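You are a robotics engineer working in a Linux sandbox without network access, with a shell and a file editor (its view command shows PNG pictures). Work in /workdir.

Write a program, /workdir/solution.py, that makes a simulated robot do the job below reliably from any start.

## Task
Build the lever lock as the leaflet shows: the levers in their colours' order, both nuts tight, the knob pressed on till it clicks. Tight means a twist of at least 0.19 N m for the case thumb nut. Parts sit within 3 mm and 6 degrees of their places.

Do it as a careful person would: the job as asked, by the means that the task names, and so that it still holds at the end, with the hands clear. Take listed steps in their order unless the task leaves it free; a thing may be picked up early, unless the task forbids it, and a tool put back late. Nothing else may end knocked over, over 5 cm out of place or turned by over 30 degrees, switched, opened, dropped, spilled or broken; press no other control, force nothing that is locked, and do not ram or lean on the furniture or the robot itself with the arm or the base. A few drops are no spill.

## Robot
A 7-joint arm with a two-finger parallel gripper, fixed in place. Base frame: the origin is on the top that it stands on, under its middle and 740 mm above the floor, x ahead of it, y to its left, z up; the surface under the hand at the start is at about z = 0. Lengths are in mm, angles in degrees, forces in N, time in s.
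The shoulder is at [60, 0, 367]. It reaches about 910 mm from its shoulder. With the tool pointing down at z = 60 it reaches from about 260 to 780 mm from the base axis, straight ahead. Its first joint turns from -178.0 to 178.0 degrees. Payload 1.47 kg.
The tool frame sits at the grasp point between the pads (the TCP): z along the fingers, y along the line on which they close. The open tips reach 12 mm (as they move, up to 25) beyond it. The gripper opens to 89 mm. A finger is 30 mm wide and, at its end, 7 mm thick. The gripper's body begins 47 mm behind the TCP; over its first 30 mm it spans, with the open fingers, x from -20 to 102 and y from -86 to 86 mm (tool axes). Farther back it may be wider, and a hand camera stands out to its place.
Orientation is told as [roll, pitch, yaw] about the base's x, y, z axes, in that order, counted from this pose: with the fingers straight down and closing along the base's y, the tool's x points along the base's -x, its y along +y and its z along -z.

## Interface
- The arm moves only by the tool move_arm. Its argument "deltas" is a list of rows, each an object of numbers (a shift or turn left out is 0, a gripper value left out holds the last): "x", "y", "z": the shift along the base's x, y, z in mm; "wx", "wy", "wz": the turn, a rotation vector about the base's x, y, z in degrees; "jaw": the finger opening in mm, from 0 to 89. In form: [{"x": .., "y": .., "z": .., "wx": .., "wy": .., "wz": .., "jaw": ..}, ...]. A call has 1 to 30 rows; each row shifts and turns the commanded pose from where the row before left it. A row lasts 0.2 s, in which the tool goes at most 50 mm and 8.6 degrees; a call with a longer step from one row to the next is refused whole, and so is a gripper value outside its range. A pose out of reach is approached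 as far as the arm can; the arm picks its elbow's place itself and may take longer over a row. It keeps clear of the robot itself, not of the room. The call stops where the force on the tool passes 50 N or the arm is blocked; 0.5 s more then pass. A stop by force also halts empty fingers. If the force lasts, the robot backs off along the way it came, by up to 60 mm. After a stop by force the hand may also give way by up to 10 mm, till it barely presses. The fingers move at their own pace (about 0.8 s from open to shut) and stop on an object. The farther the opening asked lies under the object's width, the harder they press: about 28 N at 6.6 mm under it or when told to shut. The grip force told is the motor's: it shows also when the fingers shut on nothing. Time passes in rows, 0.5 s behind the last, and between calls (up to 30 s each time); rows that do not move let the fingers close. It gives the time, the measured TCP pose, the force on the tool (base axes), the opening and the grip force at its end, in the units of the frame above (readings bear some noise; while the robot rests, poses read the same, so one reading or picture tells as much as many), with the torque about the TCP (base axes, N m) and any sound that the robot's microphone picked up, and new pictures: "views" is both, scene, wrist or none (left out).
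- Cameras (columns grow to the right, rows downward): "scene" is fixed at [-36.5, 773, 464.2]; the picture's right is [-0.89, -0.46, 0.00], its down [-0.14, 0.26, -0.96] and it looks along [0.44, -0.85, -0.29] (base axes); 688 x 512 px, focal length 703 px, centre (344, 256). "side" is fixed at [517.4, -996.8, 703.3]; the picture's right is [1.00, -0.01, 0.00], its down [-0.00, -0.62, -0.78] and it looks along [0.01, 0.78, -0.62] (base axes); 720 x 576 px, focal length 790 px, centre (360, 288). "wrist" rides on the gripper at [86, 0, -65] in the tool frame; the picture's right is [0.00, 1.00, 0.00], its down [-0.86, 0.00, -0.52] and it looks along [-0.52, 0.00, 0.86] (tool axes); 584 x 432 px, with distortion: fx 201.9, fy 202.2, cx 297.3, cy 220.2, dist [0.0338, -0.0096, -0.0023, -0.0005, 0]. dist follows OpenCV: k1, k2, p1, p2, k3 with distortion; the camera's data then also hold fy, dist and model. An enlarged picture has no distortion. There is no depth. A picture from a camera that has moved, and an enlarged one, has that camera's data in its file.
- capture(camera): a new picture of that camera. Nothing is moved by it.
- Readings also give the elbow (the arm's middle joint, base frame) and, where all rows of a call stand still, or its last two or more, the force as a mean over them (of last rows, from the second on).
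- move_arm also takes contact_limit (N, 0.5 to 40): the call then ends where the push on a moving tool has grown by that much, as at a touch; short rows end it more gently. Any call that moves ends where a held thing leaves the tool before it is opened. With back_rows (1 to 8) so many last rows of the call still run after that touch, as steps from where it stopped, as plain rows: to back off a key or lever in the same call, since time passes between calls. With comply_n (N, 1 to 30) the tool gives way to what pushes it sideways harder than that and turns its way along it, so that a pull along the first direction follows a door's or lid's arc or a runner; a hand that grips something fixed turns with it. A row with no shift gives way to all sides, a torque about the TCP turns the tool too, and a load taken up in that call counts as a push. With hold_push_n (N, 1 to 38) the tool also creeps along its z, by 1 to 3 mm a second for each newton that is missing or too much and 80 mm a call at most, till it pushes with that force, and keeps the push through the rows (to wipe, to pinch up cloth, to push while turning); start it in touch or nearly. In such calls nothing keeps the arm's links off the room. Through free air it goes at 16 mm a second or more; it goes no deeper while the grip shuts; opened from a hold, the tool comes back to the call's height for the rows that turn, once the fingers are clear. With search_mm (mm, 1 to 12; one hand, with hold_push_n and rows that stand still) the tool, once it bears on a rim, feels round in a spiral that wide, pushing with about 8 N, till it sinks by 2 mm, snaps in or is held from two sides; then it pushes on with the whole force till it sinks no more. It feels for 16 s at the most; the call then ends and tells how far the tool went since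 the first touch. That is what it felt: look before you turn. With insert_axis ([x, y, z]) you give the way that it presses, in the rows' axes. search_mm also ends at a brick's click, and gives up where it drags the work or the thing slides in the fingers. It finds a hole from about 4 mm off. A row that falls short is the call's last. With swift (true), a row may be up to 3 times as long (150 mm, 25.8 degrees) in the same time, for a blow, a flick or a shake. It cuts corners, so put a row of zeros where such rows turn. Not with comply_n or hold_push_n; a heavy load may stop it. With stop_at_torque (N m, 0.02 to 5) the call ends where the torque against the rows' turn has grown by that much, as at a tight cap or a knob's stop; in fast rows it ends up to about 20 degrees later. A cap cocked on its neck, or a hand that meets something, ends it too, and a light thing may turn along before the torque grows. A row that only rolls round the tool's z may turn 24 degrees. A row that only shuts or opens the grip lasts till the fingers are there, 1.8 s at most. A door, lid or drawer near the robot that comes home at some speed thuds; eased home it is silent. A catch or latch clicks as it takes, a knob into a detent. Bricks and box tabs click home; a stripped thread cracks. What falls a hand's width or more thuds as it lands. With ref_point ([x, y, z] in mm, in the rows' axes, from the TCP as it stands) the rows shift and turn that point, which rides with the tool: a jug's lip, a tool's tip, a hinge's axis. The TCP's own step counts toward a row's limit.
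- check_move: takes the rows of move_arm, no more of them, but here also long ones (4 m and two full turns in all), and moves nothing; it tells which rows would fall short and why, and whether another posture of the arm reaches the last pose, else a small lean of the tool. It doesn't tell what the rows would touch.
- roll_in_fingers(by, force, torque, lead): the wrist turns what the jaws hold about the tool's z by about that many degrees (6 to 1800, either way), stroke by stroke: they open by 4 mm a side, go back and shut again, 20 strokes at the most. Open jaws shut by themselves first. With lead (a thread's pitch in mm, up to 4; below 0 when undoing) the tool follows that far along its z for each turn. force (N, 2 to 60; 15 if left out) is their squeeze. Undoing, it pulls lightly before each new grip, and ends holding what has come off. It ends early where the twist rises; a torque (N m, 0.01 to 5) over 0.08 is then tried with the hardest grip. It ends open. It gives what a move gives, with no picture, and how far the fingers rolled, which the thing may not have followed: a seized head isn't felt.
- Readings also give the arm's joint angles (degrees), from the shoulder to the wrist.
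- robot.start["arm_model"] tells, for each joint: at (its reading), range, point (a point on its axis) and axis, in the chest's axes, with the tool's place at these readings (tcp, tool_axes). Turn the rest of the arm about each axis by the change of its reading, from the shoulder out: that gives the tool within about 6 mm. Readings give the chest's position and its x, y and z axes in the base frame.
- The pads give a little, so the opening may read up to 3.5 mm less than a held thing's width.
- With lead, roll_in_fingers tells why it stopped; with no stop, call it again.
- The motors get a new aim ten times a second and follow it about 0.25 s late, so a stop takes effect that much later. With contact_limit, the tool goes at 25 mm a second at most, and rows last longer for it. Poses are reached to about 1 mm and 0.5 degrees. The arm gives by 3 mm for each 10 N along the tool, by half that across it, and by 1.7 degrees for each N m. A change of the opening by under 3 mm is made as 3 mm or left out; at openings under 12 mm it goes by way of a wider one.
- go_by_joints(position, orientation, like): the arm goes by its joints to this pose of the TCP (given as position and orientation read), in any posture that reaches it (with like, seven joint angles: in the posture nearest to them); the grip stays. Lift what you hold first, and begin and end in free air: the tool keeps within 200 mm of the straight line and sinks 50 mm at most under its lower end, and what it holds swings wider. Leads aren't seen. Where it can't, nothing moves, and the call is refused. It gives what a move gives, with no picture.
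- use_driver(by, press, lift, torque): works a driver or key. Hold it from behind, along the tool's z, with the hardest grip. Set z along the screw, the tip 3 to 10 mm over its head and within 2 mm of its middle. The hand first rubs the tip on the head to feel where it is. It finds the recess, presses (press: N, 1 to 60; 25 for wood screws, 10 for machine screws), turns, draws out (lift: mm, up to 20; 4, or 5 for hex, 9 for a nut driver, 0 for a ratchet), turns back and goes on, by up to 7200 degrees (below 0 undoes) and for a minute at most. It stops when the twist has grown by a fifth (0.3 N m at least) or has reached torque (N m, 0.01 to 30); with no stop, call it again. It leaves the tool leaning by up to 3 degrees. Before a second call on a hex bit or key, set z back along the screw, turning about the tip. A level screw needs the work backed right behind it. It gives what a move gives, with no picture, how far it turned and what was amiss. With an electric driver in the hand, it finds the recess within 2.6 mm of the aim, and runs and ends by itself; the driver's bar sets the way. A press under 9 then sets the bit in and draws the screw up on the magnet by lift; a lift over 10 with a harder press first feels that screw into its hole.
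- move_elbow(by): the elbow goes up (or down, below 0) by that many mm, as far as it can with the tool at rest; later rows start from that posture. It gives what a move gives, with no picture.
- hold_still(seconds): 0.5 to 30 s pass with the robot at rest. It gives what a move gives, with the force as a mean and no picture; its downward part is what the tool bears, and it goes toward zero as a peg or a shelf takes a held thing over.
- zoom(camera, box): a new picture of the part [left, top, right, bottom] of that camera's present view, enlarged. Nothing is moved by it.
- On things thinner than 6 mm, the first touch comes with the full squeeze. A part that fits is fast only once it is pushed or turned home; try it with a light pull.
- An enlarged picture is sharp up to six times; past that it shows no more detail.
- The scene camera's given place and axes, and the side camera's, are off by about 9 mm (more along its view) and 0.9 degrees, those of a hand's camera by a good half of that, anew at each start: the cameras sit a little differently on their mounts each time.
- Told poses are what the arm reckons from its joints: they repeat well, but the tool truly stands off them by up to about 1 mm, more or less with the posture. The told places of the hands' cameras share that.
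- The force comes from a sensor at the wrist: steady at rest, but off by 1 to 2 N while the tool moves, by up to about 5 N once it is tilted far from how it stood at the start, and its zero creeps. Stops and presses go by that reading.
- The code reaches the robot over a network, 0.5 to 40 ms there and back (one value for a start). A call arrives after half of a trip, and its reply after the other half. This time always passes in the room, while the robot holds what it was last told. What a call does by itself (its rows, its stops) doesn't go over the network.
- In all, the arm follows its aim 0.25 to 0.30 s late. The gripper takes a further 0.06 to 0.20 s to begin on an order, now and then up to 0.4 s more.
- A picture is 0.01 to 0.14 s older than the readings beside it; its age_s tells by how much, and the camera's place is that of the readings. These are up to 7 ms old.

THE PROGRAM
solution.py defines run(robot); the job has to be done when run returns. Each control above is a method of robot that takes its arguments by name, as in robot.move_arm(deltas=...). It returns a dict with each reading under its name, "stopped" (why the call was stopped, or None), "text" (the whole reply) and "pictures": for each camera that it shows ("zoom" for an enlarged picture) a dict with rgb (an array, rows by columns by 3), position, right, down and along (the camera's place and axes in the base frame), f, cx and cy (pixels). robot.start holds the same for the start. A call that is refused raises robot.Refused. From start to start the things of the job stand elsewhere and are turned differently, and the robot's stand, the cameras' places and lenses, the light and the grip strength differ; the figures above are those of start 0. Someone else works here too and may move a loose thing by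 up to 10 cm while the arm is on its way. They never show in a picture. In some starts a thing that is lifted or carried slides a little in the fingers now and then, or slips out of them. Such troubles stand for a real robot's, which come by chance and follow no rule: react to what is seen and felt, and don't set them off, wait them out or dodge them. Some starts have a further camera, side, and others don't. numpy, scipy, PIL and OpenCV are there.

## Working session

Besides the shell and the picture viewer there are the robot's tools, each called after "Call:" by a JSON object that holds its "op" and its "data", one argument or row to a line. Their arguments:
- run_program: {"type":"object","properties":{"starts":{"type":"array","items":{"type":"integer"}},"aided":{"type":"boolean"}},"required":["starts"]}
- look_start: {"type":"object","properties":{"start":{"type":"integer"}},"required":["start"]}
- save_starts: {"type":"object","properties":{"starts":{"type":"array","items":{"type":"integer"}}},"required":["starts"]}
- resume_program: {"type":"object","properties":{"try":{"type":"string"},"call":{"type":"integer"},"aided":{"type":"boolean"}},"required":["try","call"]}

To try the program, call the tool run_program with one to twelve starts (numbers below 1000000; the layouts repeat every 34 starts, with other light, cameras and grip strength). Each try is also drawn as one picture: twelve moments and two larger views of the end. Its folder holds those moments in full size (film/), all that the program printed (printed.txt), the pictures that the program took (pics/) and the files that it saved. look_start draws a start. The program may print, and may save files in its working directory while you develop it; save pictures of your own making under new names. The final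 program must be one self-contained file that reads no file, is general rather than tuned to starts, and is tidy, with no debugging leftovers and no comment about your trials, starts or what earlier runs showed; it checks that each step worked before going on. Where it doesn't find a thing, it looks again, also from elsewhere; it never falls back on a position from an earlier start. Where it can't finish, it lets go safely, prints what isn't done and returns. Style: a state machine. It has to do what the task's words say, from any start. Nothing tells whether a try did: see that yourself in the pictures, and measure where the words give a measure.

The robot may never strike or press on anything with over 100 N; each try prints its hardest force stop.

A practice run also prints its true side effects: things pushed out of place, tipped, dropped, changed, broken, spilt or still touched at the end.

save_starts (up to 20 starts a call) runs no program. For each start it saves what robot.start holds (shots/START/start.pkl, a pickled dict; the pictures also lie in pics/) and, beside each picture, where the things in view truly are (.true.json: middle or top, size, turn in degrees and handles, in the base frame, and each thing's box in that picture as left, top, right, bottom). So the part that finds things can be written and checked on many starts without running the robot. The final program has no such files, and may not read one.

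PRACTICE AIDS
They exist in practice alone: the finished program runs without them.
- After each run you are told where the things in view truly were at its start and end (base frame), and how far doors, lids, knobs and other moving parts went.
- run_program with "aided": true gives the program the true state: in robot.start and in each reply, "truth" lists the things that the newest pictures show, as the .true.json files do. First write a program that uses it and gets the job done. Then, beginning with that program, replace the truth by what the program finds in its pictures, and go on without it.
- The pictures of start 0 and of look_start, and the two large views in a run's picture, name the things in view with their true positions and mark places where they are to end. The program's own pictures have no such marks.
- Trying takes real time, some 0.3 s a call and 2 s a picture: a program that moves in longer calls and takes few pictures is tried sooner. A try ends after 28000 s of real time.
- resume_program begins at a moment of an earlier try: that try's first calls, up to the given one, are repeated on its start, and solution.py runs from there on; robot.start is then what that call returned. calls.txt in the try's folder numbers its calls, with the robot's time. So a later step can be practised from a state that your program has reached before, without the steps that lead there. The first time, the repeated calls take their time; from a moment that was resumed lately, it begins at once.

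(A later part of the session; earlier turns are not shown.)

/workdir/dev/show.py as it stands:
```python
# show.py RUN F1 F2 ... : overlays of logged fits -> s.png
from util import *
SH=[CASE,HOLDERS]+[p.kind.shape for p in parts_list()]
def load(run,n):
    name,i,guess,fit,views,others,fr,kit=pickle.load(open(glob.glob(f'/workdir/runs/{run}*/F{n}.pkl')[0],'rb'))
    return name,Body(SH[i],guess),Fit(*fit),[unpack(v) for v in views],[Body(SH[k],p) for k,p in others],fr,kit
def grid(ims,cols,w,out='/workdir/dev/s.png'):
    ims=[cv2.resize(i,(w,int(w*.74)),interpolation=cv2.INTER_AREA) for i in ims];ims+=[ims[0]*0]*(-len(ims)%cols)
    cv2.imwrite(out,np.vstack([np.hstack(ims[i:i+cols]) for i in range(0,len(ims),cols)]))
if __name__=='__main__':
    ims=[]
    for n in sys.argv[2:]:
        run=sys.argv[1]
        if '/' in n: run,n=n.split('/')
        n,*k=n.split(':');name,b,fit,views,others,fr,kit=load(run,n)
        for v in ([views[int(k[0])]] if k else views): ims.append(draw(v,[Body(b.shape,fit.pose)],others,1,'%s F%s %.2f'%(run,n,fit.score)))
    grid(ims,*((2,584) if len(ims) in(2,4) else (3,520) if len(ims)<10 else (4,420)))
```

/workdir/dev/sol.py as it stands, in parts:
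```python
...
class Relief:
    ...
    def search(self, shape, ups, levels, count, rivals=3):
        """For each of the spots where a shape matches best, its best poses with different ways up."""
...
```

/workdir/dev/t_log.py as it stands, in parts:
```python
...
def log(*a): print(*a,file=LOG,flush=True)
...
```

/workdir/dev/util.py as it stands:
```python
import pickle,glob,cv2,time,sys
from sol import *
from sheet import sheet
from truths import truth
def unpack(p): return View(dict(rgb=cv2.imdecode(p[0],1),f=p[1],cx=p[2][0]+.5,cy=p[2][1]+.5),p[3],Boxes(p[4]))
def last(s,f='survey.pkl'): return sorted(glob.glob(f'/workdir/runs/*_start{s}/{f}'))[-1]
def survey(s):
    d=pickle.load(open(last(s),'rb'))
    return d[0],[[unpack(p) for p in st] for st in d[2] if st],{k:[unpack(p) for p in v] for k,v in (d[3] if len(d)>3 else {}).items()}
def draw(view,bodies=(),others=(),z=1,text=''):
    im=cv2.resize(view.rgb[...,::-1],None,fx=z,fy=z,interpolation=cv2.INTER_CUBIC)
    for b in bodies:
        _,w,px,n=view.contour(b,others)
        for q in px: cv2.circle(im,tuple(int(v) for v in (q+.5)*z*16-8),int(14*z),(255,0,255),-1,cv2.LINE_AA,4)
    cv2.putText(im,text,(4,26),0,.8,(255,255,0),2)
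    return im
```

View /workdir/runs/037_start57/film.png

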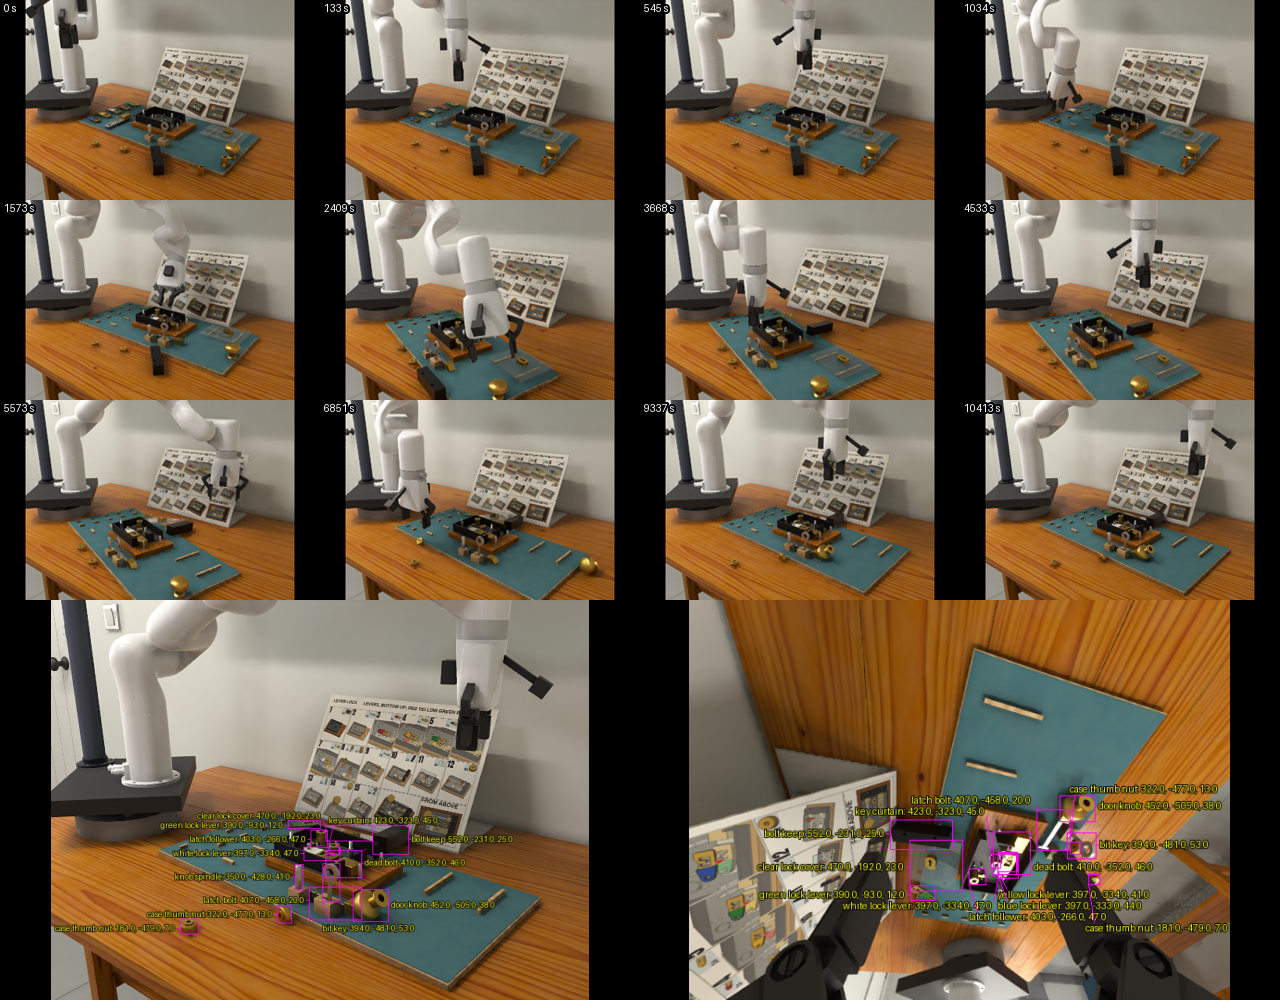

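```bash
cd /workdir; dev/L 037_start57 | awk '/green/{f=1} f' | grep -v "^  kit\|sight [sckfb]\|sight white\|survey" | head -60 | cut -c1-140; grep -n "sight latch" runs/037_start57/log.txt | cut -c1-70 | head -16
```

```text
  F25 green lever 0.61 seen 528 [0.4 -0.1 -0.3 -0.0 -0.1 0.2] at [-251.0 111.6 20.9] tilt 0.0
  plan seat cost 3.0 w28/36 tip [51.0 -0.0 -0.2] pick r272 roll 42 lean 6,7  end r460 roll 6 lean 1,9 tilt 0
  F26 hand green lever 0.66 seen 185 [-0.0 -0.4 -0.1 -0.0 -0.0 -0.5] at [-251.0 111.4 34.1] tilt 0.1
  DROP green lever row 5
!! FAILURE the green lever slipped
  true green lock lever [-178.0 127.0 12.0] tilt 1
  sight green lever 0.65@-177,128 0.29@-251,-4
  F27 green lever 0.66 seen 531 [0.5 -0.3 0.2 92.5 154.3 -0.1] at [-177.2 128.0 12.7] tilt 0.1
  plan TABLE cost 17.4 w28/34 tip [54.0 0.0 5.8] pick r335 roll -18 lean 6,-18  end r556 roll 50 lean -15,-12 tilt 0
!! FAILURE the green lever slipped
  true green lock lever [-182.0 130.0 12.0] tilt 1
  sight green lever 0.64@-182,130 0.43@-104,169 0.30@-249,-62 0.27@-251,-5
  F28 green lever 0.62 seen 485 [0.1 0.1 -0.6 83.7 159.3 -0.3] at [-181.9 130.7 12.4] tilt 179.9
!! FAILURE no grip was found for the green lever
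  sight latch bolt 0.66@-148,69
  F29 green lever 0.62 seen 486 [-0.0 -0.2 0.2 -0.0 -0.0 0.3] at [-182.0 130.5 12.6] tilt 0.1
!! FAILURE no grip was found for the green lever
  sight latch bolt 0.66@-148,70
  F30 green lever 0.61 seen 486 [0.1 0.0 -0.0 0.0 -0.0 0.0] at [-181.9 130.5 12.5] tilt 0.1
!! FAILURE no grip was found for the green lever
  sight latch bolt 0.74@-148,69
  F31 green lever 0.63 seen 487 [0.1 -0.1 0.1 -0.0 0.0 0.0] at [-181.8 130.4 12.7] tilt 0.1
!! FAILURE no grip was found for the green lever
  sight latch bolt 0.66@-148,70
  F32 green lever 0.62 seen 485 [-0.1 0.3 -0.1 -82.9 -159.7 0.4] at [-181.9 130.7 12.6] tilt 179.9
!! FAILURE no grip was found for the green lever
  sight latch bolt 0.61@-148,70
  F33 green lever 0.61 seen 487 [0.1 -0.2 0.2 0.0 -0.0 0.2] at [-181.8 130.4 12.7] tilt 0.1
!! FAILURE no grip was found for the green lever
  sight latch bolt 0.66@-149,70
  F34 green lever 0.58 seen 487 [-0.0 0.2 0.1 0.0 0.0 -0.0] at [-181.8 130.6 12.8] tilt 0.1
!! FAILURE no grip was found for the green lever
  sight latch bolt 0.62@-148,70
  F35 green lever 0.62 seen 487 [0.0 -0.0 -0.3 82.8 159.8 -0.3] at [-181.8 130.6 12.5] tilt 179.9
!! FAILURE no grip was found for the green lever
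  sight latch bolt 0.71@-148,69
  F36 green lever 0.62 seen 486 [0.1 -0.2 -0.1 -0.0 0.0 0.0] at [-181.8 130.4 12.4] tilt 0.1
!! FAILURE no grip was found for the green lever
  sight latch bolt 0.70@-148,69
  F37 green lever 0.64 seen 486 [-0.1 -0.0 0.2 0.0 -0.0 0.0] at [-181.9 130.4 12.6] tilt 0.1
!! FAILURE no grip was found for the green lever
  sight latch bolt 0.67@-148,69
!! SKIPPED green lever
  F38 blue lever 0.62 seen 555 [-0.1 0.3 -0.3 0.1 0.2 0.0] at [-251.2 -120.8 20.6] tilt 0.0
  plan seat cost 3.6 w28/36 tip [48.0 0.0 -1.7] pick r208 roll -13 lean -4,19  end r461 roll 5 lean 2,19 tilt 0
  F39 hand blue lever 0.63 seen 166 [-0.2 -0.2 -0.1 -0.3 -0.1 -1.0] at [-234.2 -102.6 38.5] tilt 0.1
  DROP blue lever row 5
!! FAILURE the blue lever slipped
  true blue lock lever [-200.0 -99.0 13.0] tilt 0
  F40 blue lever 0.56 seen 514 [0.3 0.1 -0.5 -179.6 11.7 0.2] at [-199.2 -98.8 12.6] tilt 0.1
  plan seat cost 4.5 w28/39 tip [36.0 0.0 3.3] pick r240 roll -2 lean 0,10  end r445 roll 6 lean 1,9 tilt 0
  F41 hand blue lever 0.68 seen 191 [-0.0 -1.0 -0.1 0.1 -0.1 -0.2] at [-199.5 -98.0 32.5] tilt 0.2
  F42 hand blue lever 0.69 seen 190 [0.2 -0.1 -0.0 0.2 -0.0 0.1] at [5.5 -23.9 72.7] tilt 0.1
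  F43 hand blue lever 0.70 seen 190 [-0.1 -0.1 -0.1 0.0 -0.0 -0.0] at [5.2 -23.8 71.5] tilt 0.1
  true blue lock lever [4.0 -24.0 45.0] tilt 0
  F44 seat blue lever 0.62 seen 212 [0.1 -0.0 0.1 0.0 0.0 -0.1] at [5.1 -24.0 44.6] tilt 0.0
  F45 white lever 0.60 seen 540 [-0.2 0.7 0.1 -180.0 -0.0 -0.1] at [-251.0 -4.5 20.6] tilt 179.9
  plan seat cost 3.4 w28/36 tip [48.0 0.0 -1.7] pick r213 roll 18 lean 6,18  end r461 roll 5 lean 2,19 tilt 0
  F46 hand white lever 0.57 seen 164 [-0.6 0.1 -0.2 0.0 -0.0 -0.8] at [-251.0 -4.5 39.0] tilt 0.3
  DROP white lever row 5
46:  sight latch bolt 0.54@-149,70 0.36@120,165 0.32@158,159 0.30@-149
330:  sight latch bolt 0.67@-149,70
511:  sight latch bolt 0.66@-148,69
553:  sight latch bolt 0.66@-148,70
596:  sight latch bolt 0.74@-148,69
640:  sight latch bolt 0.66@-148,70
682:  sight latch bolt 0.61@-148,70
724:  sight latch bolt 0.66@-149,70
767:  sight latch bolt 0.62@-148,70
809:  sight latch bolt 0.71@-148,69
853:  sight latch bolt 0.70@-148,69
896:  sight latch bolt 0.67@-148,69
1469:  sight latch bolt 0.27@-45,141
1500:  sight latch bolt 0.57@104,-82
1560:  sight latch bolt 0.63@103,-149
1611:  sight latch bolt 0.64@139,-295
```

```bash
cd /workdir; dev/L 037_start57 1563 1812 190 | grep -v "miss\|kit moved" | awk '/^== insert/{s=1;n=0} /^!!/{s=0} {if(!s||n++<12)print}' | cut -c1-170 | head -90
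```

```text
#1563 t1721 n2 d[0.0 0.0 0.0] c=25 -> [108.9 -184.6 91.6] F[0.0 0.3 -1.0] M[0.02 -0.02 -0.01] w0.0 
== seek latch bolt call 1563 real 1782 mem 491
#1565 t1725 n10 d[15.2 141.3 144.0] -> [19.8 -74.5 235.6] F[-0.3 0.1 -0.7] M[0.0 -0.03 0.0] w88.7 j[-24 2 -21 131 1 48 47] 
true latch bolt [102.0 -150.0 36.0] tilt 173
#1571 t1727 n7 d[-33.9 -114.9 -0.0] -> [76.8 -179.9 235.6] F[0.1 0.1 -1.1] M[-0.01 0.03 0.0] w88.7 j[-32 15 -26 115 8 51 42] 
#1577 t1729 n7 d[112.5 22.2 -0.0] -> [141.1 -84.3 235.5] F[0.2 -0.1 -1.0] M[0.02 0.05 0.0] w88.7 j[-28 24 -20 102 10 56 41] 
V24
sight latch bolt 0.63@103,-149
== next_part latch bolt call 1581 real 1800 mem 491
== inspect latch bolt call 1581 real 1800 mem 491
#1583 t1740 n7 d[-47.2 14.6 -94.3] -> [97.1 -107.2 141.2] F[0.2 0.0 -0.9] M[0.03 0.06 0.0] w88.7 j[-35 36 -17 98 12 64 41] 
#1586 t1746 n28 d[-27.2 -47.5 -21.6] -> [112.1 -160.4 120.2] F[0.3 0.2 -0.7] M[-0.02 0.06 0.0] w88.7 j[-67 32 14 111 -12 38 -128] 
F86 best_fit latch bolt score 0.56 seen 554 moved [0.0 -0.0 -0.7 -0.2 -0.5 0.0] at [103.3 -149.3 35.7] tilt 173.3
== choose_grip latch bolt call 1587 real 1809 mem 491
== approach latch bolt call 1587 real 1813 mem 491
plan TABLE cost 23.9 w20/31 tip [20.8 0.0 0.3] pick r542 roll -108 lean 60,19  end r560 roll -63 lean -51,25 tilt 52
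#1589 t1754 n14 d[-25.1 -18.8 -35.8] -> [106.7 -191.5 84.1] F[0.2 -0.2 -1.2] M[0.13 -0.06 0.03] w31.3 j[-92 71 26 67 24 87 -135] 
== pick latch bolt call 1590 real 1818 mem 491
#1591 t1755 n2 d[-0.1 -0.4 -0.9] c=4 -> [107.2 -191.2 83.3] F[0.2 0.1 -1.0] M[0.1 -0.06 0.0] w31.3 
#1592 t1758 n12 d[-0.1 -0.2 -25.0] c=3 -> [107.5 -191.5 57.7] F[0.4 -0.1 -1.1] M[0.13 -0.05 0.05] w31.3 j[-91 75 25 64 23 86 -136] 
#1593 t1759 n1 d[0.0 0.0 0.0] -> [107.4 -191.4 57.6] F[0.3 0.1 -0.8] M[0.09 -0.04 0.01] w20.1 
== lift latch bolt call 1593 real 1822 mem 491
#1594 t1761 n4 d[0.0 0.0 14.4] c=25 -> [107.4 -191.9 72.1] F[0.5 0.1 -2.5] M[0.08 -0.01 0.03] w20.1 
F87 fit_in_hand latch bolt score 0.65 seen 181 moved [0.1 0.3 0.1 0.6 -0.0 0.0] at [103.6 -150.0 50.5] tilt 173.4
== carry latch bolt call 1595 real 1825 mem 491
#1597 t1766 n24 d[-41.5 -42.5 59.6] -> [108.3 -250.2 132.4] F[0.4 0.0 -2.2] M[-0.02 0.1 0.0] w20.1 j[-39 67 -14 57 -29 97 -43] 
== set_down latch bolt call 1597 real 1832 mem 491
F88 fit_in_hand latch bolt score 0.54 seen 179 moved [9.1 -0.7 -4.0 0.9 18.4 0.8] at [85.8 -272.9 101.9] tilt 70.9
#1599 t1770 n13 d[-0.8 -0.3 -56.4] c=4 -> [105.0 -251.2 95.6] F[0.3 -0.3 -2.1] M[-0.01 0.08 -0.05] w20.1 j[-40 93 -19 23 -30 114 -49]  out of reach, approached as far as 
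== release latch bolt call 1599 real 1837 mem 491
#1600 t1770 n1 d[0.0 0.0 0.0] -> [105.1 -251.2 95.8] F[0.2 -0.2 -0.5] M[-0.02 0.1 -0.05] w32.3 
#1601 t1772 n6 d[-0.0 0.2 25.0] c=8 -> [104.8 -250.8 120.7] F[0.1 -0.1 -0.9] M[-0.02 0.16 -0.04] w32.3 j[-38 83 -19 37 -30 110 -47] 
#1602 t1773 n3 d[0.0 0.0 25.0] -> [105.1 -250.8 145.9] F[0.6 -0.2 -1.0] M[-0.02 0.18 -0.04] w32.3 
== next_part latch bolt call 1602 real 1839 mem 491
== inspect latch bolt call 1602 real 1839 mem 491
#1604 t1778 n14 d[-90.7 21.0 -18.6] -> [26.4 -299.8 127.0] F[0.0 0.0 -0.8] M[0.02 0.0 0.0] w88.7 j[-66 25 -5 121 4 35 -53] 
true latch bolt [139.0 -297.0 26.0] tilt 19
#1607 t1784 n28 d[65.5 -26.8 -14.2] -> [92.0 -273.0 112.2] F[0.1 0.2 -0.6] M[-0.02 0.03 -0.01] w88.7 j[-33 41 -37 107 34 44 113] 
F89 best_fit latch bolt score 0.04 seen 554 moved [-10.8 13.1 4.2 -80.1 -28.5 -29.6] at [68.0 -265.0 33.8] tilt 84.3
== seek latch bolt call 1608 real 1845 mem 491
#1610 t1787 n7 d[-46.9 -36.5 123.1] -> [84.2 -331.6 235.9] F[0.1 0.2 -1.0] M[-0.03 0.04 0.0] w88.7 j[-34 32 -46 100 27 60 120] 
#1616 t1789 n7 d[122.1 -15.0 -0.0] -> [182.2 -256.0 235.4] F[0.1 0.2 -0.7] M[-0.01 0.03 0.0] w88.7 j[-34 43 -39 80 28 67 122] 
#1622 t1791 n7 d[-41.6 115.0 0.1] -> [71.0 -203.5 235.2] F[0.0 0.1 -0.8] M[-0.01 0.02 0.0] w88.7 j[-16 20 -48 115 18 53 125] 
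V25
sight latch bolt 0.64@139,-295
== next_part latch bolt call 1626 real 1861 mem 491
== inspect latch bolt call 1626 real 1861 mem 491
#1628 t1802 n8 d[36.9 -134.8 -112.2] -> [192.1 -273.3 122.7] F[0.2 -0.1 -0.8] M[0.02 0.05 0.0] w88.7 j[-39 55 -35 79 34 57 121] 
#1631 t1808 n28 d[-56.7 4.7 -14.6] -> [148.5 -309.7 108.6] F[0.0 -0.3 -0.8] M[0.07 0.03 -0.01] w88.7 j[-66 59 -3 61 2 76 -47] 
F90 best_fit latch bolt score 0.54 seen 536 moved [-0.3 -0.1 -0.1 0.4 0.6 0.0] at [139.3 -296.1 25.6] tilt 19.4
== choose_grip latch bolt call 1632 real 1871 mem 491
== approach latch bolt call 1632 real 1871 mem 491
plan seat cost 2.4 w10/21 tip [2.0 0.0 0.7] pick r605 roll -49 lean 19,-1  end r469 roll 13 lean 0,0 tilt 0
#1634 t1812 n8 d[-1.7 9.3 -19.1] -> [141.1 -304.6 89.8] F[0.1 0.0 -1.0] M[0.03 -0.02 0.0] w20.7 j[-80 47 9 92 18 45 -69] 
== pick latch bolt call 1635 real 1873 mem 491
#1636 t1814 n6 d[0.2 0.5 -23.2] c=4 -> [140.6 -304.2 66.8] F[-0.2 -0.1 -1.0] M[0.04 -0.07 0.0] w20.7 j[-80 49 9 91 18 42 -71] 
#1637 t1817 n12 d[1.4 4.5 -24.7] c=3 -> [137.9 -300.4 42.1] F[0.1 0.2 -0.8] M[0.01 -0.02 0.0] w20.7 j[-80 52 9 91 19 40 -71] 
#1638 t1818 n1 d[0.0 0.0 0.0] -> [137.9 -300.7 42.2] F[0.3 -0.2 -0.7] M[-0.02 0.06 0.01] w9.9 
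== lift latch bolt call 1638 real 1877 mem 491
#1639 t1819 n4 d[0.0 0.0 14.4] c=25 -> [138.0 -300.7 56.8] F[0.3 0.2 -2.5] M[0.0 0.02 -0.01] w9.9 
F91 fit_in_hand latch bolt score 0.62 seen 146 moved [-0.6 -0.1 0.1 -0.4 -0.2 -0.3] at [138.8 -295.9 39.6] tilt 18.7
== carry latch bolt call 1640 real 1879 mem 491
#1642 t1824 n20 d[162.3 309.4 45.7] -> [34.7 33.3 102.9] F[0.0 -0.1 -2.2] M[0.03 0.03 0.0] w9.9 j[-29 23 -3 129 3 28 11] 
== insert latch bolt call 1642 real 1886 mem 491
F92 fit_in_hand latch bolt score 0.68 seen 145 moved [-0.2 -0.3 -0.3 0.2 -1.1 -0.1] at [32.6 34.1 85.5] tilt 1.2
#1644 t1825 n3 d[-0.2 -0.0 -6.0] c=4 -> [34.4 33.7 96.9] F[0.0 -0.2 -2.2] M[0.05 0.02 0.0] w9.9 
F93 fit_in_hand latch bolt score 0.69 seen 146 moved [0.1 0.2 0.1 0.0 0.1 -0.1] at [32.7 34.3 79.3] tilt 0.1
#1647 t1826 n2 d[0.1 -0.1 -0.1] -> [34.4 33.7 97.0] F[-0.1 -0.1 -2.2] M[0.04 0.0 0.0] w9.9 
#1648 t1827 n2 d[0.0 -0.1 -0.1] -> [35.0 32.9 96.4] F[0.1 -0.1 -2.4] M[0.03 0.03 -0.01] w9.9 
#1649 t1828 n2 d[0.0 0.2 0.1] -> [35.0 32.9 96.4] F[0.1 -0.1 -2.4] M[0.02 0.03 0.0] w9.9 
#1650 t1831 n26 d[0.0 0.2 -37.1] c=2.5 -> [35.4 33.9 87.0] F[-0.5 0.2 -0.3] M[0.02 -0.02 0.0] w9.9 j[-28 25 -3 130 3 24 11] stopped in row 9: TOUCH; the commanded pose no
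#1651 t1832 n4 d[0.0 0.0 9.6] c=15 -> [34.7 33.8 96.5] F[0.1 -0.1 -2.6] M[0.02 0.04 -0.01] w9.9 
#1652 t1833 n2 d[-0.6 0.0 0.0] c=4 -> [33.9 33.2 95.8] F[-0.2 0.0 -2.2] M[0.03 -0.01 -0.01] w9.9 
F94 fit_in_hand latch bolt score 0.67 seen 143 moved [0.1 0.0 -0.1 0.1 0.0 0.1] at [32.3 33.9 78.4] tilt 0.3
#1655 t1834 n2 d[-0.1 -0.1 0.3] -> [34.2 33.1 96.7] F[-0.2 0.1 -2.2] M[0.0 0.0 0.0] w9.9 
!! FAILURE the latch bolt does not go into its seat
== recover latch bolt call 1796 real 2065 mem 491
== park latch bolt call 1796 real 2065 mem 491
#1797 t1972 n4 d[0.0 0.0 10.9] c=25 -> [35.5 33.4 97.0] F[0.1 0.0 -2.5] M[0.01 0.04 -0.01] w9.9 
#1799 t1976 n16 d[-189.1 -255.1 -12.6] -> [91.8 -263.8 95.1] F[18.9 15.4 15.8] M[0.13 0.06 -0.21] w9.9 j[-54 35 -11 111 12 34 -14] 
!! FAILURE the arm was stopped on its way
== recover latch bolt call 1799 real 2079 mem 491
== park latch bolt call 1799 real 2079 mem 491
#1800 t1977 n2 d[0.0 0.0 0.0] c=25 -> [91.8 -263.8 95.1] F[18.9 15.3 15.9] M[0.14 0.08 -0.2] w9.9 
#1802 t1978 n5 d[-19.3 -4.8 -9.9] -> [91.4 -263.8 95.2] F[2.2 2.3 -1.0] M[0.03 0.07 -0.04] w9.9 stopped in row 4: the force on the tool passed its limit at 58 N (the read
!! FAILURE the arm was stopped on its way
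== recover latch bolt call 1802 real 2086 mem 491
== park latch bolt call 1802 real 2086 mem 491
#1803 t1979 n2 d[0.0 0.0 0.0] c=25 -> [92.0 -263.9 94.9] F[1.3 1.3 -1.6] M[-0.01 0.04 -0.02] w9.9  stops so far:1, the hardest at 58 N
#1805 t1981 n5 d[-19.4 -5.0 -9.7] -> [91.8 -264.3 95.0] F[19.5 12.5 13.7] M[0.15 0.08 -0.16] w9.9  stops so far:1, the hardest at 58 N
```

```bash
cd /workdir; python3 dev/show.py 037_start57 80:0 84:0 90:0 94 ; grep -n "kit moved\|kit seen" runs/037_start57/log.txt | awk -F: '$1>1300 && $1<1900' | cut -c1-60 | head -12; dev/L 037_start57 1796 1830 260 | grep '^#' | cut -c1-260 | sed -n '2,6p'
```

```text
1342:  kit moved [0.01 -0.02 0.2] 
1438:  kit moved [-0.33 -0.06 -0.03] 
1642:  kit moved [0.0 0.0 0.0] (none)
1655:  kit moved [0.0 0.0 0.0] (none)
1664:  kit moved [0.0 0.0 0.0] (none)
1675:  kit moved [0.0 0.0 0.0] (none)
1684:  kit moved [0.0 0.0 0.0] (none)
1697:  kit moved [0.0 0.0 0.0] (none)
1706:  kit moved [0.0 0.0 0.0] (none)
1717:  kit moved [0.0 0.0 0.0] (none)
1730:  kit moved [0.0 0.0 0.0] (none)
1743:  kit moved [0.0 0.0 0.0] (none)
#1797 t1972 n4 d[0.0 0.0 10.9] c=25 -> [35.5 33.4 97.0] F[0.1 0.0 -2.5] M[0.01 0.04 -0.01] w9.9 
#1799 t1976 n16 d[-189.1 -255.1 -12.6] -> [91.8 -263.8 95.1] F[18.9 15.4 15.8] M[0.13 0.06 -0.21] w9.9 j[-54 35 -11 111 12 34 -14] 
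#1800 t1977 n2 d[0.0 0.0 0.0] c=25 -> [91.8 -263.8 95.1] F[18.9 15.3 15.9] M[0.14 0.08 -0.2] w9.9 
#1802 t1978 n5 d[-19.3 -4.8 -9.9] -> [91.4 -263.8 95.2] F[2.2 2.3 -1.0] M[0.03 0.07 -0.04] w9.9 stopped in row 4: the force on the tool passed its limit at 58 N (the readings are from after the stop); the commanded pose is now the measured one stops so far:1, 
#1803 t1979 n2 d[0.0 0.0 0.0] c=25 -> [92.0 -263.9 94.9] F[1.3 1.3 -1.6] M[-0.01 0.04 -0.02] w9.9  stops so far:1, the hardest at 58 N
```

View /workdir/dev/s.png

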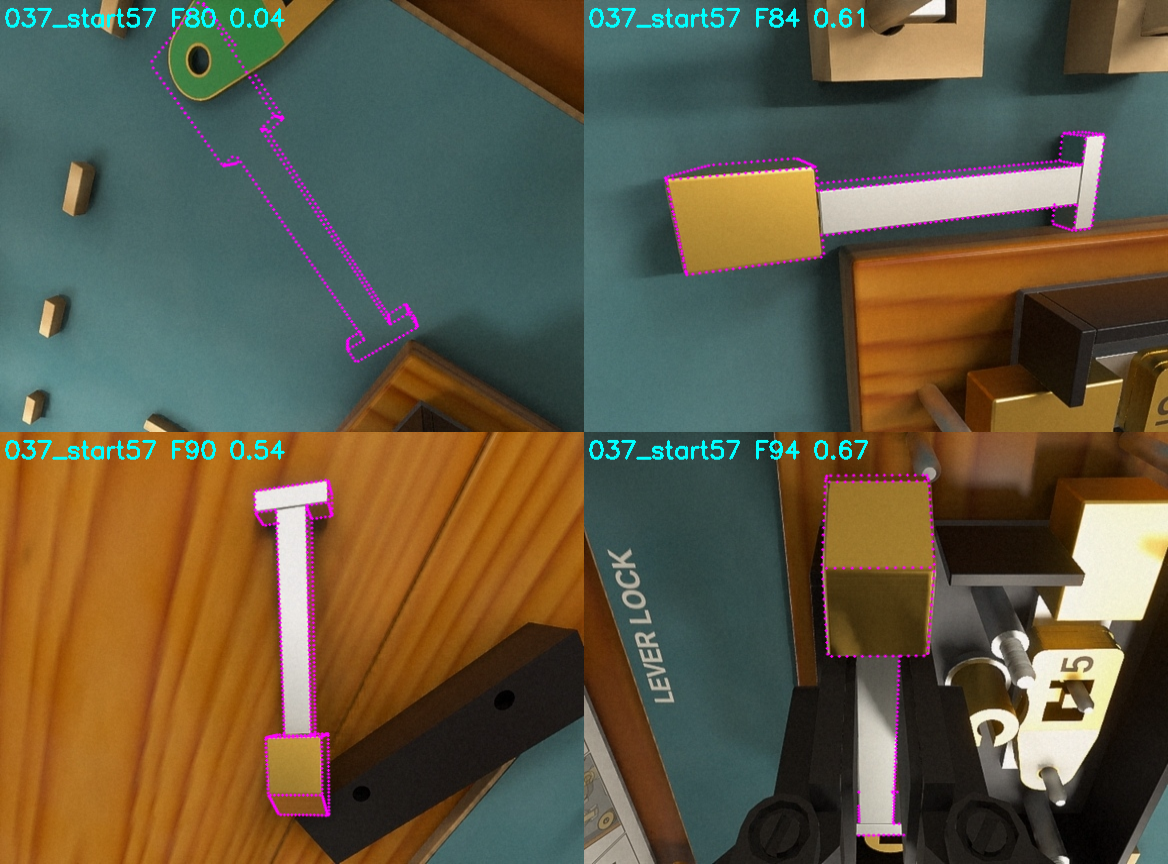

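```bash
cd /workdir; dev/L 037_start57 1160 1200 190 | grep -v "miss\|kit moved" | cut -c1-190 | head -50; python3 - <<'E'
import re
for l in open('/workdir/runs/037_start57/log.txt'):
    m=re.search(r'#(\d+) .*F\[(.*?)\]',l)
    if m and 1000<int(m[1])<1650 and max(abs(float(v)) for v in m[2].split())>4: print(l[:200].rstrip())
    if 'heard' in l and m and 1000<int(m[1])<1650: print('H',l[:60],l[-80:].rstrip())
E
```

```text
#1162 t1149 n24 d[37.9 -9.9 -26.2] -> [-145.5 17.6 101.2] F[-0.5 0.0 -0.4] M[0.01 -0.07 0.01] w88.7 j[-11 0 -16 165 1 14 137] 
F47 best_fit white lever score 0.69 seen 491 moved [0.2 -0.0 -0.2 -0.2 -0.2 0.0] at [-151.8 5.0 17.7] tilt 23.8
== choose_grip white lever call 1163 real 1215 mem 458
== approach white lever call 1163 real 1216 mem 458
plan TABLE cost 12.1 w67/78 tip [27.2 -1.1 -1.4] pick r282 roll -102 lean -14,-3  end r545 roll -66 lean -9,1 tilt 30
#1165 t1158 n30 d[-9.2 -0.7 -13.5] -> [-151.7 11.5 86.9] F[-0.3 -0.2 -0.1] M[0.02 -0.03 0.01] w78.9 j[-15 4 -13 163 -53 16 -29] 
#1166 t1160 n6 d[-0.9 -0.1 -1.4] -> [-153.0 10.2 85.8] F[-0.2 -0.1 -0.1] M[0.01 -0.02 0.02] w78.9 j[-15 4 -12 163 -57 16 -46] 
== pick white lever call 1167 real 1222 mem 458
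#1168 t1162 n7 d[-0.1 -1.0 -27.5] c=4 -> [-151.5 9.0 58.3] F[-0.1 -0.1 0.1] M[0.02 -0.02 0.02] w78.9 j[-14 13 -15 160 -68 12 -36] 
#1169 t1165 n11 d[-0.0 0.2 -24.9] c=3 -> [-151.2 9.6 32.9] F[-0.1 -0.1 -0.1] M[0.0 0.0 0.02] w78.9 j[-12 21 -18 155 -80 8 -23] 
#1170 t1167 n1 d[0.0 0.0 0.0] -> [-151.3 10.9 39.0] F[-1.7 0.3 7.4] M[0.03 -0.04 0.09] w29.2 stopped in row 1: the held thing left the tool; the commanded pose is now the measured one stoppe
== lift white lever call 1170 real 1229 mem 458
#1171 t1169 n7 d[0.0 0.0 28.1] c=25 -> [-151.4 10.6 64.8] F[0.0 -0.2 -1.8] M[0.02 0.1 0.01] w9.2 j[-15 11 -14 160 -64 13 -40] 
!! FAILURE the white lever slipped
== recover white lever call 1171 real 1232 mem 458
== park white lever call 1171 real 1232 mem 458
#1172 t1170 n6 d[0.0 0.0 22.6] c=25 -> [-151.6 10.6 88.0] F[-0.2 -0.1 -1.9] M[0.0 0.08 0.02] w9.2 j[-16 4 -12 163 -54 17 -50] 
#1174 t1175 n20 d[-35.7 -372.7 -1.2] -> [86.2 -279.0 87.2] F[-0.4 -0.1 -0.2] M[0.01 -0.05 0.01] w2.7 j[-46 42 -19 102 -0 44 -61] 
== set_down white lever call 1174 real 1245 mem 458
F48 fit_in_hand white lever score 0.12 seen 113 moved [-3.6 -2.6 1.2 -1.3 -3.3 -22.0] at [75.7 -281.1 65.7] tilt 19.8
#1176 t1179 n12 d[0.0 0.1 -50.7] c=4 -> [87.0 -279.2 36.5] F[-0.5 -0.4 -0.2] M[0.05 -0.06 -0.01] w2.7 j[-47 48 -18 100 1 41 -61] 
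!! FAILURE the white lever slipped
== recover white lever call 1176 real 1254 mem 458
== park white lever call 1176 real 1254 mem 458
#1177 t1182 n11 d[0.0 0.0 49.8] c=25 -> [86.3 -279.5 86.3] F[0.0 -0.1 -0.3] M[0.01 0.0 -0.01] w2.7 j[-46 42 -19 102 -0 45 -61] 
#1179 t1184 n5 d[-0.1 0.6 0.0] -> [86.0 -278.5 86.1] F[0.0 -0.1 -0.1] M[0.02 0.0 0.0] w2.7 
== set_down white lever call 1179 real 1262 mem 458
F49 fit_in_hand white lever score 0.15 seen 115 moved [-4.2 -2.2 0.8 -1.0 -4.8 -21.6] at [75.3 -281.1 65.2] tilt 18.2
#1181 t1188 n11 d[-0.0 -0.1 -50.0] c=4 -> [85.8 -279.4 36.5] F[-0.1 -0.1 -0.4] M[0.02 0.0 0.0] w2.7 j[-48 48 -17 100 1 40 -61] 
#1182 t1190 n8 d[0.2 0.0 -10.1] c=3.0 -> [86.4 -278.8 27.7] F[-0.6 -1.0 1.9] M[0.01 0.03 0.0] w2.7 j[-48 50 -17 100 1 40 -61] 
== release white lever call 1182 real 1274 mem 458
#1183 t1191 n1 d[0.0 0.0 0.0] -> [86.2 -278.6 26.2] F[-0.1 0.0 -0.3] M[-0.02 0.0 0.0] w78.9 
#1184 t1193 n6 d[0.0 -0.1 25.0] c=8 -> [85.6 -278.8 51.4] F[-0.3 -0.2 -0.2] M[0.02 -0.02 0.0] w78.9 j[-47 46 -18 101 0 42 -61] 
#1185 t1194 n3 d[0.0 0.0 25.0] -> [85.8 -278.8 76.3] F[-0.2 0.0 -0.3] M[-0.01 -0.01 0.0] w78.9 
== next_part white lever call 1185 real 1277 mem 458
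== inspect white lever call 1185 real 1277 mem 458
#1187 t1196 n8 d[-57.8 24.9 21.8] -> [27.4 -301.5 98.6] F[-0.3 -0.2 -0.2] M[0.03 -0.04 0.01] w88.7 j[-56 30 -16 120 15 32 -60] 
true white lock lever [74.0 -290.0 14.0] tilt 90
#1190 t1203 n28 d[65.6 -27.0 -14.2] -> [93.7 -274.1 84.5] F[-0.2 -0.2 -0.1] M[0.02 -0.02 0.01] w88.7 j[-26 50 -46 105 49 47 106] 
F50 best_fit white lever score 0.08 seen 536 moved [-13.4 4.4 0.5 -178.9 -19.5 0.2] at [66.9 -275.5 1.5] tilt 180.0
== seek white lever call 1191 real 1284 mem 458
#1192 t1205 move_e n0 d[0.0 0.0 0.0] by=250 -> [93.5 -274.0 84.2] F[-0.4 0.1 -0.3] M[-0.01 -0.05 0.01] w88.7 j[-48 39 -20 107 21 37 122]  out of reach, approached as far as the arm can:row 1
#1194 t1207 n8 d[-41.5 23.5 151.1] -> [46.9 -287.4 235.3] F[-0.5 0.0 -0.5] M[0.0 -0.06 0.0] w88.7 j[-41 17 -30 114 11 52 130] 
#1200 t1209 n7 d[61.6 -103.6 0.1] -> [164.1 -316.9 235.1] F[-0.3 0.1 0.1] M[-0.01 -0.03 0.0] w88.7 j[-50 40 -24 79 17 65 128] 
H     #1073 t1046 move_a n6 d[67.0 -48.1 76.0] -> [-120.3 -89. F[0.6 -0.1 -0.1] M[0.01 0.07 0.02] w36.7 j[12 11 -59 145 11 50 -11]  heard:thud
    #1170 t1167 move_a n1 d[0.0 0.0 0.0] -> [-151.3 10.9 39.0] F[-1.7 0.3 7.4] M[0.03 -0.04 0.09] w29.2 stopped in row 1: the held thing left the tool; the commanded pose is now the measured one stopp
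```

```bash
cd /workdir
cat > dev/D <<'E'
#!/bin/bash
# D RUN part [n] : the story of one part after its drop
dev/L $1 | awk -v p="$2" '$0~"DROP "p{f=1} f' | grep -v "^  kit\|survey" | awk -v p="$2" '!/^  sight/ || $0~"sight "p' | head -${3:-24} | cut -c1-135
E
chmod +x dev/D; dev/D 037_start50 key 16; echo; dev/D 037_start53 white 16; echo; dev/D 037_start53 curtain 8; echo; dev/D 037_start56 red 26
```

```text
  DROP key row 7
  F141 hand key 0.21 seen 84 [1.5 -2.0 12.2 -2.4 -2.5 6.2] at [15.8 6.1 116.8] tilt 3.2
!! FAILURE the key slipped
  true bit key [25.0 -13.0 78.0] tilt 79
  F142 key 0.15 seen 199 [0.3 0.7 -0.8 -1.9 3.8 -6.7] at [14.3 4.7 74.2] tilt 4.2
  sight key 0.46@-62,62 0.44@-40,61 0.40@-21,61 0.40@24,-11 0.38@-16,61 0.37@74,67 0.35@19,61 0.27@-12,24 0.27@89,67 0.26@42,61
  F143 key 0.06 seen 383 [4.4 2.1 -28.2 -38.4 -106.8 105.6] at [-57.8 64.2 76.5] tilt 89.3
  F144 key 0.11 seen 257 [-2.1 1.5 -5.7 1.1 -5.2 1.0] at [-42.1 63.1 96.5] tilt 152.3
  F145 key 0.10 seen 340 [-1.4 0.8 2.9 17.3 5.6 11.4] at [-23.1 62.5 101.7] tilt 130.1
  F146 key 0.40 seen 379 [0.4 -0.5 -0.6 -0.7 -0.2 -0.3] at [25.4 -12.2 77.4] tilt 78.6
  sight key 
  sight key 0.28@-14,-15 0.26@39,-23
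  F147 key 0.29 seen 388 [-1.5 1.6 -0.4 1.2 0.4 -5.4] at [-15.5 -13.8 76.3] tilt 75.5
  F148 key 0.18 seen 305 [3.9 -3.4 0.7 -11.1 -10.2 0.8] at [43.4 -26.8 76.5] tilt 60.7
  sight key 
  sight key 0.42@25,-12 0.40@76,62 0.33@-22,12 0.32@35,-12 0.31@-6,66 0.30@-5,65 0.30@-44,63 0.29@34,63 0.26@10,30

  DROP white lever row 8
!! FAILURE the white lever slipped
  true white lock lever [-88.0 -4.0 41.0] tilt 58
  sight white lever 0.41@-23,-68 0.37@19,-68 0.34@65,-66 0.34@68,-66 0.29@-53,-68
  F43 white lever 0.03 seen 302 [2.5 0.5 -1.2 5.5 -1.6 0.3] at [-20.5 -68.1 24.3] tilt 91.9
  F44 white lever 0.04 seen 219 [-0.1 0.1 -2.9 8.2 0.3 -0.2] at [19.1 -68.4 23.5] tilt 85.9
  F45 white lever 0.33 seen 356 [-3.8 0.4 2.5 -1.0 52.5 -4.9] at [61.4 -66.1 52.5] tilt 83.6
  F46 white lever 0.28 seen 314 [2.3 0.1 -3.3 -1.4 -9.4 1.3] at [70.6 -66.4 46.6] tilt 83.3
  sight white lever 
  sight white lever 
  sight white lever 
  sight white lever 0.31@65,-68 0.31@36,-68 0.29@-17,-68 0.29@4,69 0.29@30,-68 0.28@47,-68 0.28@-26,-68 0.26@-41,-68
  F47 white lever 0.09 seen 291 [2.9 0.3 2.6 1.5 1.1 0.2] at [68.0 -68.5 16.3] tilt 91.0
  F48 white lever 0.03 seen 276 [-0.5 0.2 -2.7 2.7 -1.4 -0.3] at [35.6 -68.3 42.4] tilt 88.1
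  F49 white lever 0.01 seen 210 [-2.6 1.9 1.6 6.0 1.0 -0.1] at [-20.5 -67.0 14.7] tilt 95.3
  F50 white lever 0.05 seen 189 [-13.1 -7.6 -11.3 -88.8 4.3 -16.7] at [-8.7 61.4 8.2] tilt 171.1

  DROP curtain row 8
  F90 hand curtain 0.41 seen 6 [3.5 0.6 1.2 0.8 51.6 20.8] at [14.9 7.5 79.9] tilt 51.5
!! FAILURE the curtain slipped
  true key curtain [41.0 -4.0 44.0] tilt 101
  F91 curtain 0.24 seen 149 [-3.9 -8.8 -1.7 -4.2 16.2 174.6] at [10.3 -4.8 43.3] tilt 10.9
  sight curtain 0.49@40,-4 0.48@40,-4 0.33@-81,-10 0.26@-95,-7
  F92 curtain 0.44 seen 215 [0.4 0.3 -0.8 -3.4 2.5 -0.6] at [40.6 -3.9 44.2] tilt 78.8
  F93 curtain 0.43 seen 231 [-0.3 0.2 -0.4 -14.1 10.0 -2.8] at [40.4 -3.6 43.8] tilt 79.6

  DROP red lever row 6
!! FAILURE the red lever slipped
  true red lock lever [-157.0 46.0 21.0] tilt 15
  sight red lever 0.57@-157,46 0.30@-251,-4 0.30@-251,-63 0.26@-251,111
  F9 red lever 0.60 seen 522 [0.0 -0.3 -0.3 -0.3 0.1 -0.1] at [-157.3 46.7 21.9] tilt 15.3
  plan seat cost 2.9 w28/39 tip [39.0 -0.0 0.7] pick r327 roll 44 lean 1,5  end r401 roll 29 lean 9,17 tilt 0
  F10 hand red lever 0.70 seen 180 [-0.1 -0.0 -0.1 -0.3 -0.2 -0.0] at [-157.2 46.8 34.6] tilt 15.3
!! FAILURE the red lever slipped
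  true red lock lever [-89.0 25.0 40.0] tilt 57
  sight red lever 0.36@-54,68 0.34@-34,68 0.31@-34,71 0.31@45,71 0.28@28,71 0.27@-5,69 0.25@20,69
  F11 red lever 0.02 seen 232 [1.6 -0.8 -1.8 -8.8 10.3 -0.4] at [-53.0 67.8 25.9] tilt 89.2
  F12 red lever 0.04 seen 330 [4.2 -1.4 1.3 0.3 3.8 2.8] at [-30.2 66.9 32.3] tilt 98.0
  F13 red lever 0.12 seen 277 [-1.5 -0.3 -5.1 -1.7 -1.2 -0.8] at [-36.1 71.4 22.7] tilt 82.4
  F14 red lever 0.16 seen 429 [-1.1 -0.2 -1.0 3.8 -3.6 -0.8] at [44.2 71.4 27.8] tilt 105.1
  sight red lever 0.84@-250,111 0.80@-250,-62 0.76@-250,-4 0.66@-250,-121 0.33@-251,111 0.33@-250,-62 0.31@-250,-4 0.29@-250,-121
  sight red lever 
  sight red lever 0.94@-251,-5 0.76@-251,-63 0.70@-250,111 0.65@-251,-120 0.34@-251,-5 0.33@-250,111 0.31@-251,-63 0.29@-250,-120
  sight red lever 0.38@54,69 0.36@16,72 0.35@-9,72 0.35@-42,69 0.34@27,72 0.33@73,69 0.33@-13,72 0.32@-50,72
  F15 red lever 0.02 seen 241 [-0.4 -1.3 -2.9 -0.4 0.8 -0.1] at [54.5 68.3 23.0] tilt 84.3
  F16 red lever 0.13 seen 397 [3.7 -0.4 -1.5 7.9 -5.5 -1.4] at [20.6 71.8 25.0] tilt 103.7
  F17 red lever 0.12 seen 298 [-1.4 0.4 -3.7 -2.6 -3.1 -0.5] at [-10.7 72.6 23.0] tilt 93.3
  F18 red lever 0.02 seen 278 [0.4 -1.7 -6.3 -2.2 1.9 0.3] at [-41.8 67.9 20.4] tilt 97.8
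  sight red lever 0.88@-250,110 0.82@-251,-5 0.74@-251,-62 0.64@-251,-120 0.32@-250,110 0.32@-251,-5 0.31@-251,-62 0.29@-251,-120
  sight red lever 0.30@85,-69 0.29@71,-69 0.28@-17,71
  F19 red lever 0.07 seen 280 [-2.4 0.3 2.2 1.1 3.8 0.1] at [83.3 -69.2 16.3] tilt 86.7
  F20 red lever 0.11 seen 188 [0.9 1.2 -0.3 5.5 2.6 0.0] at [72.0 -68.3 14.2] tilt 88.9
```

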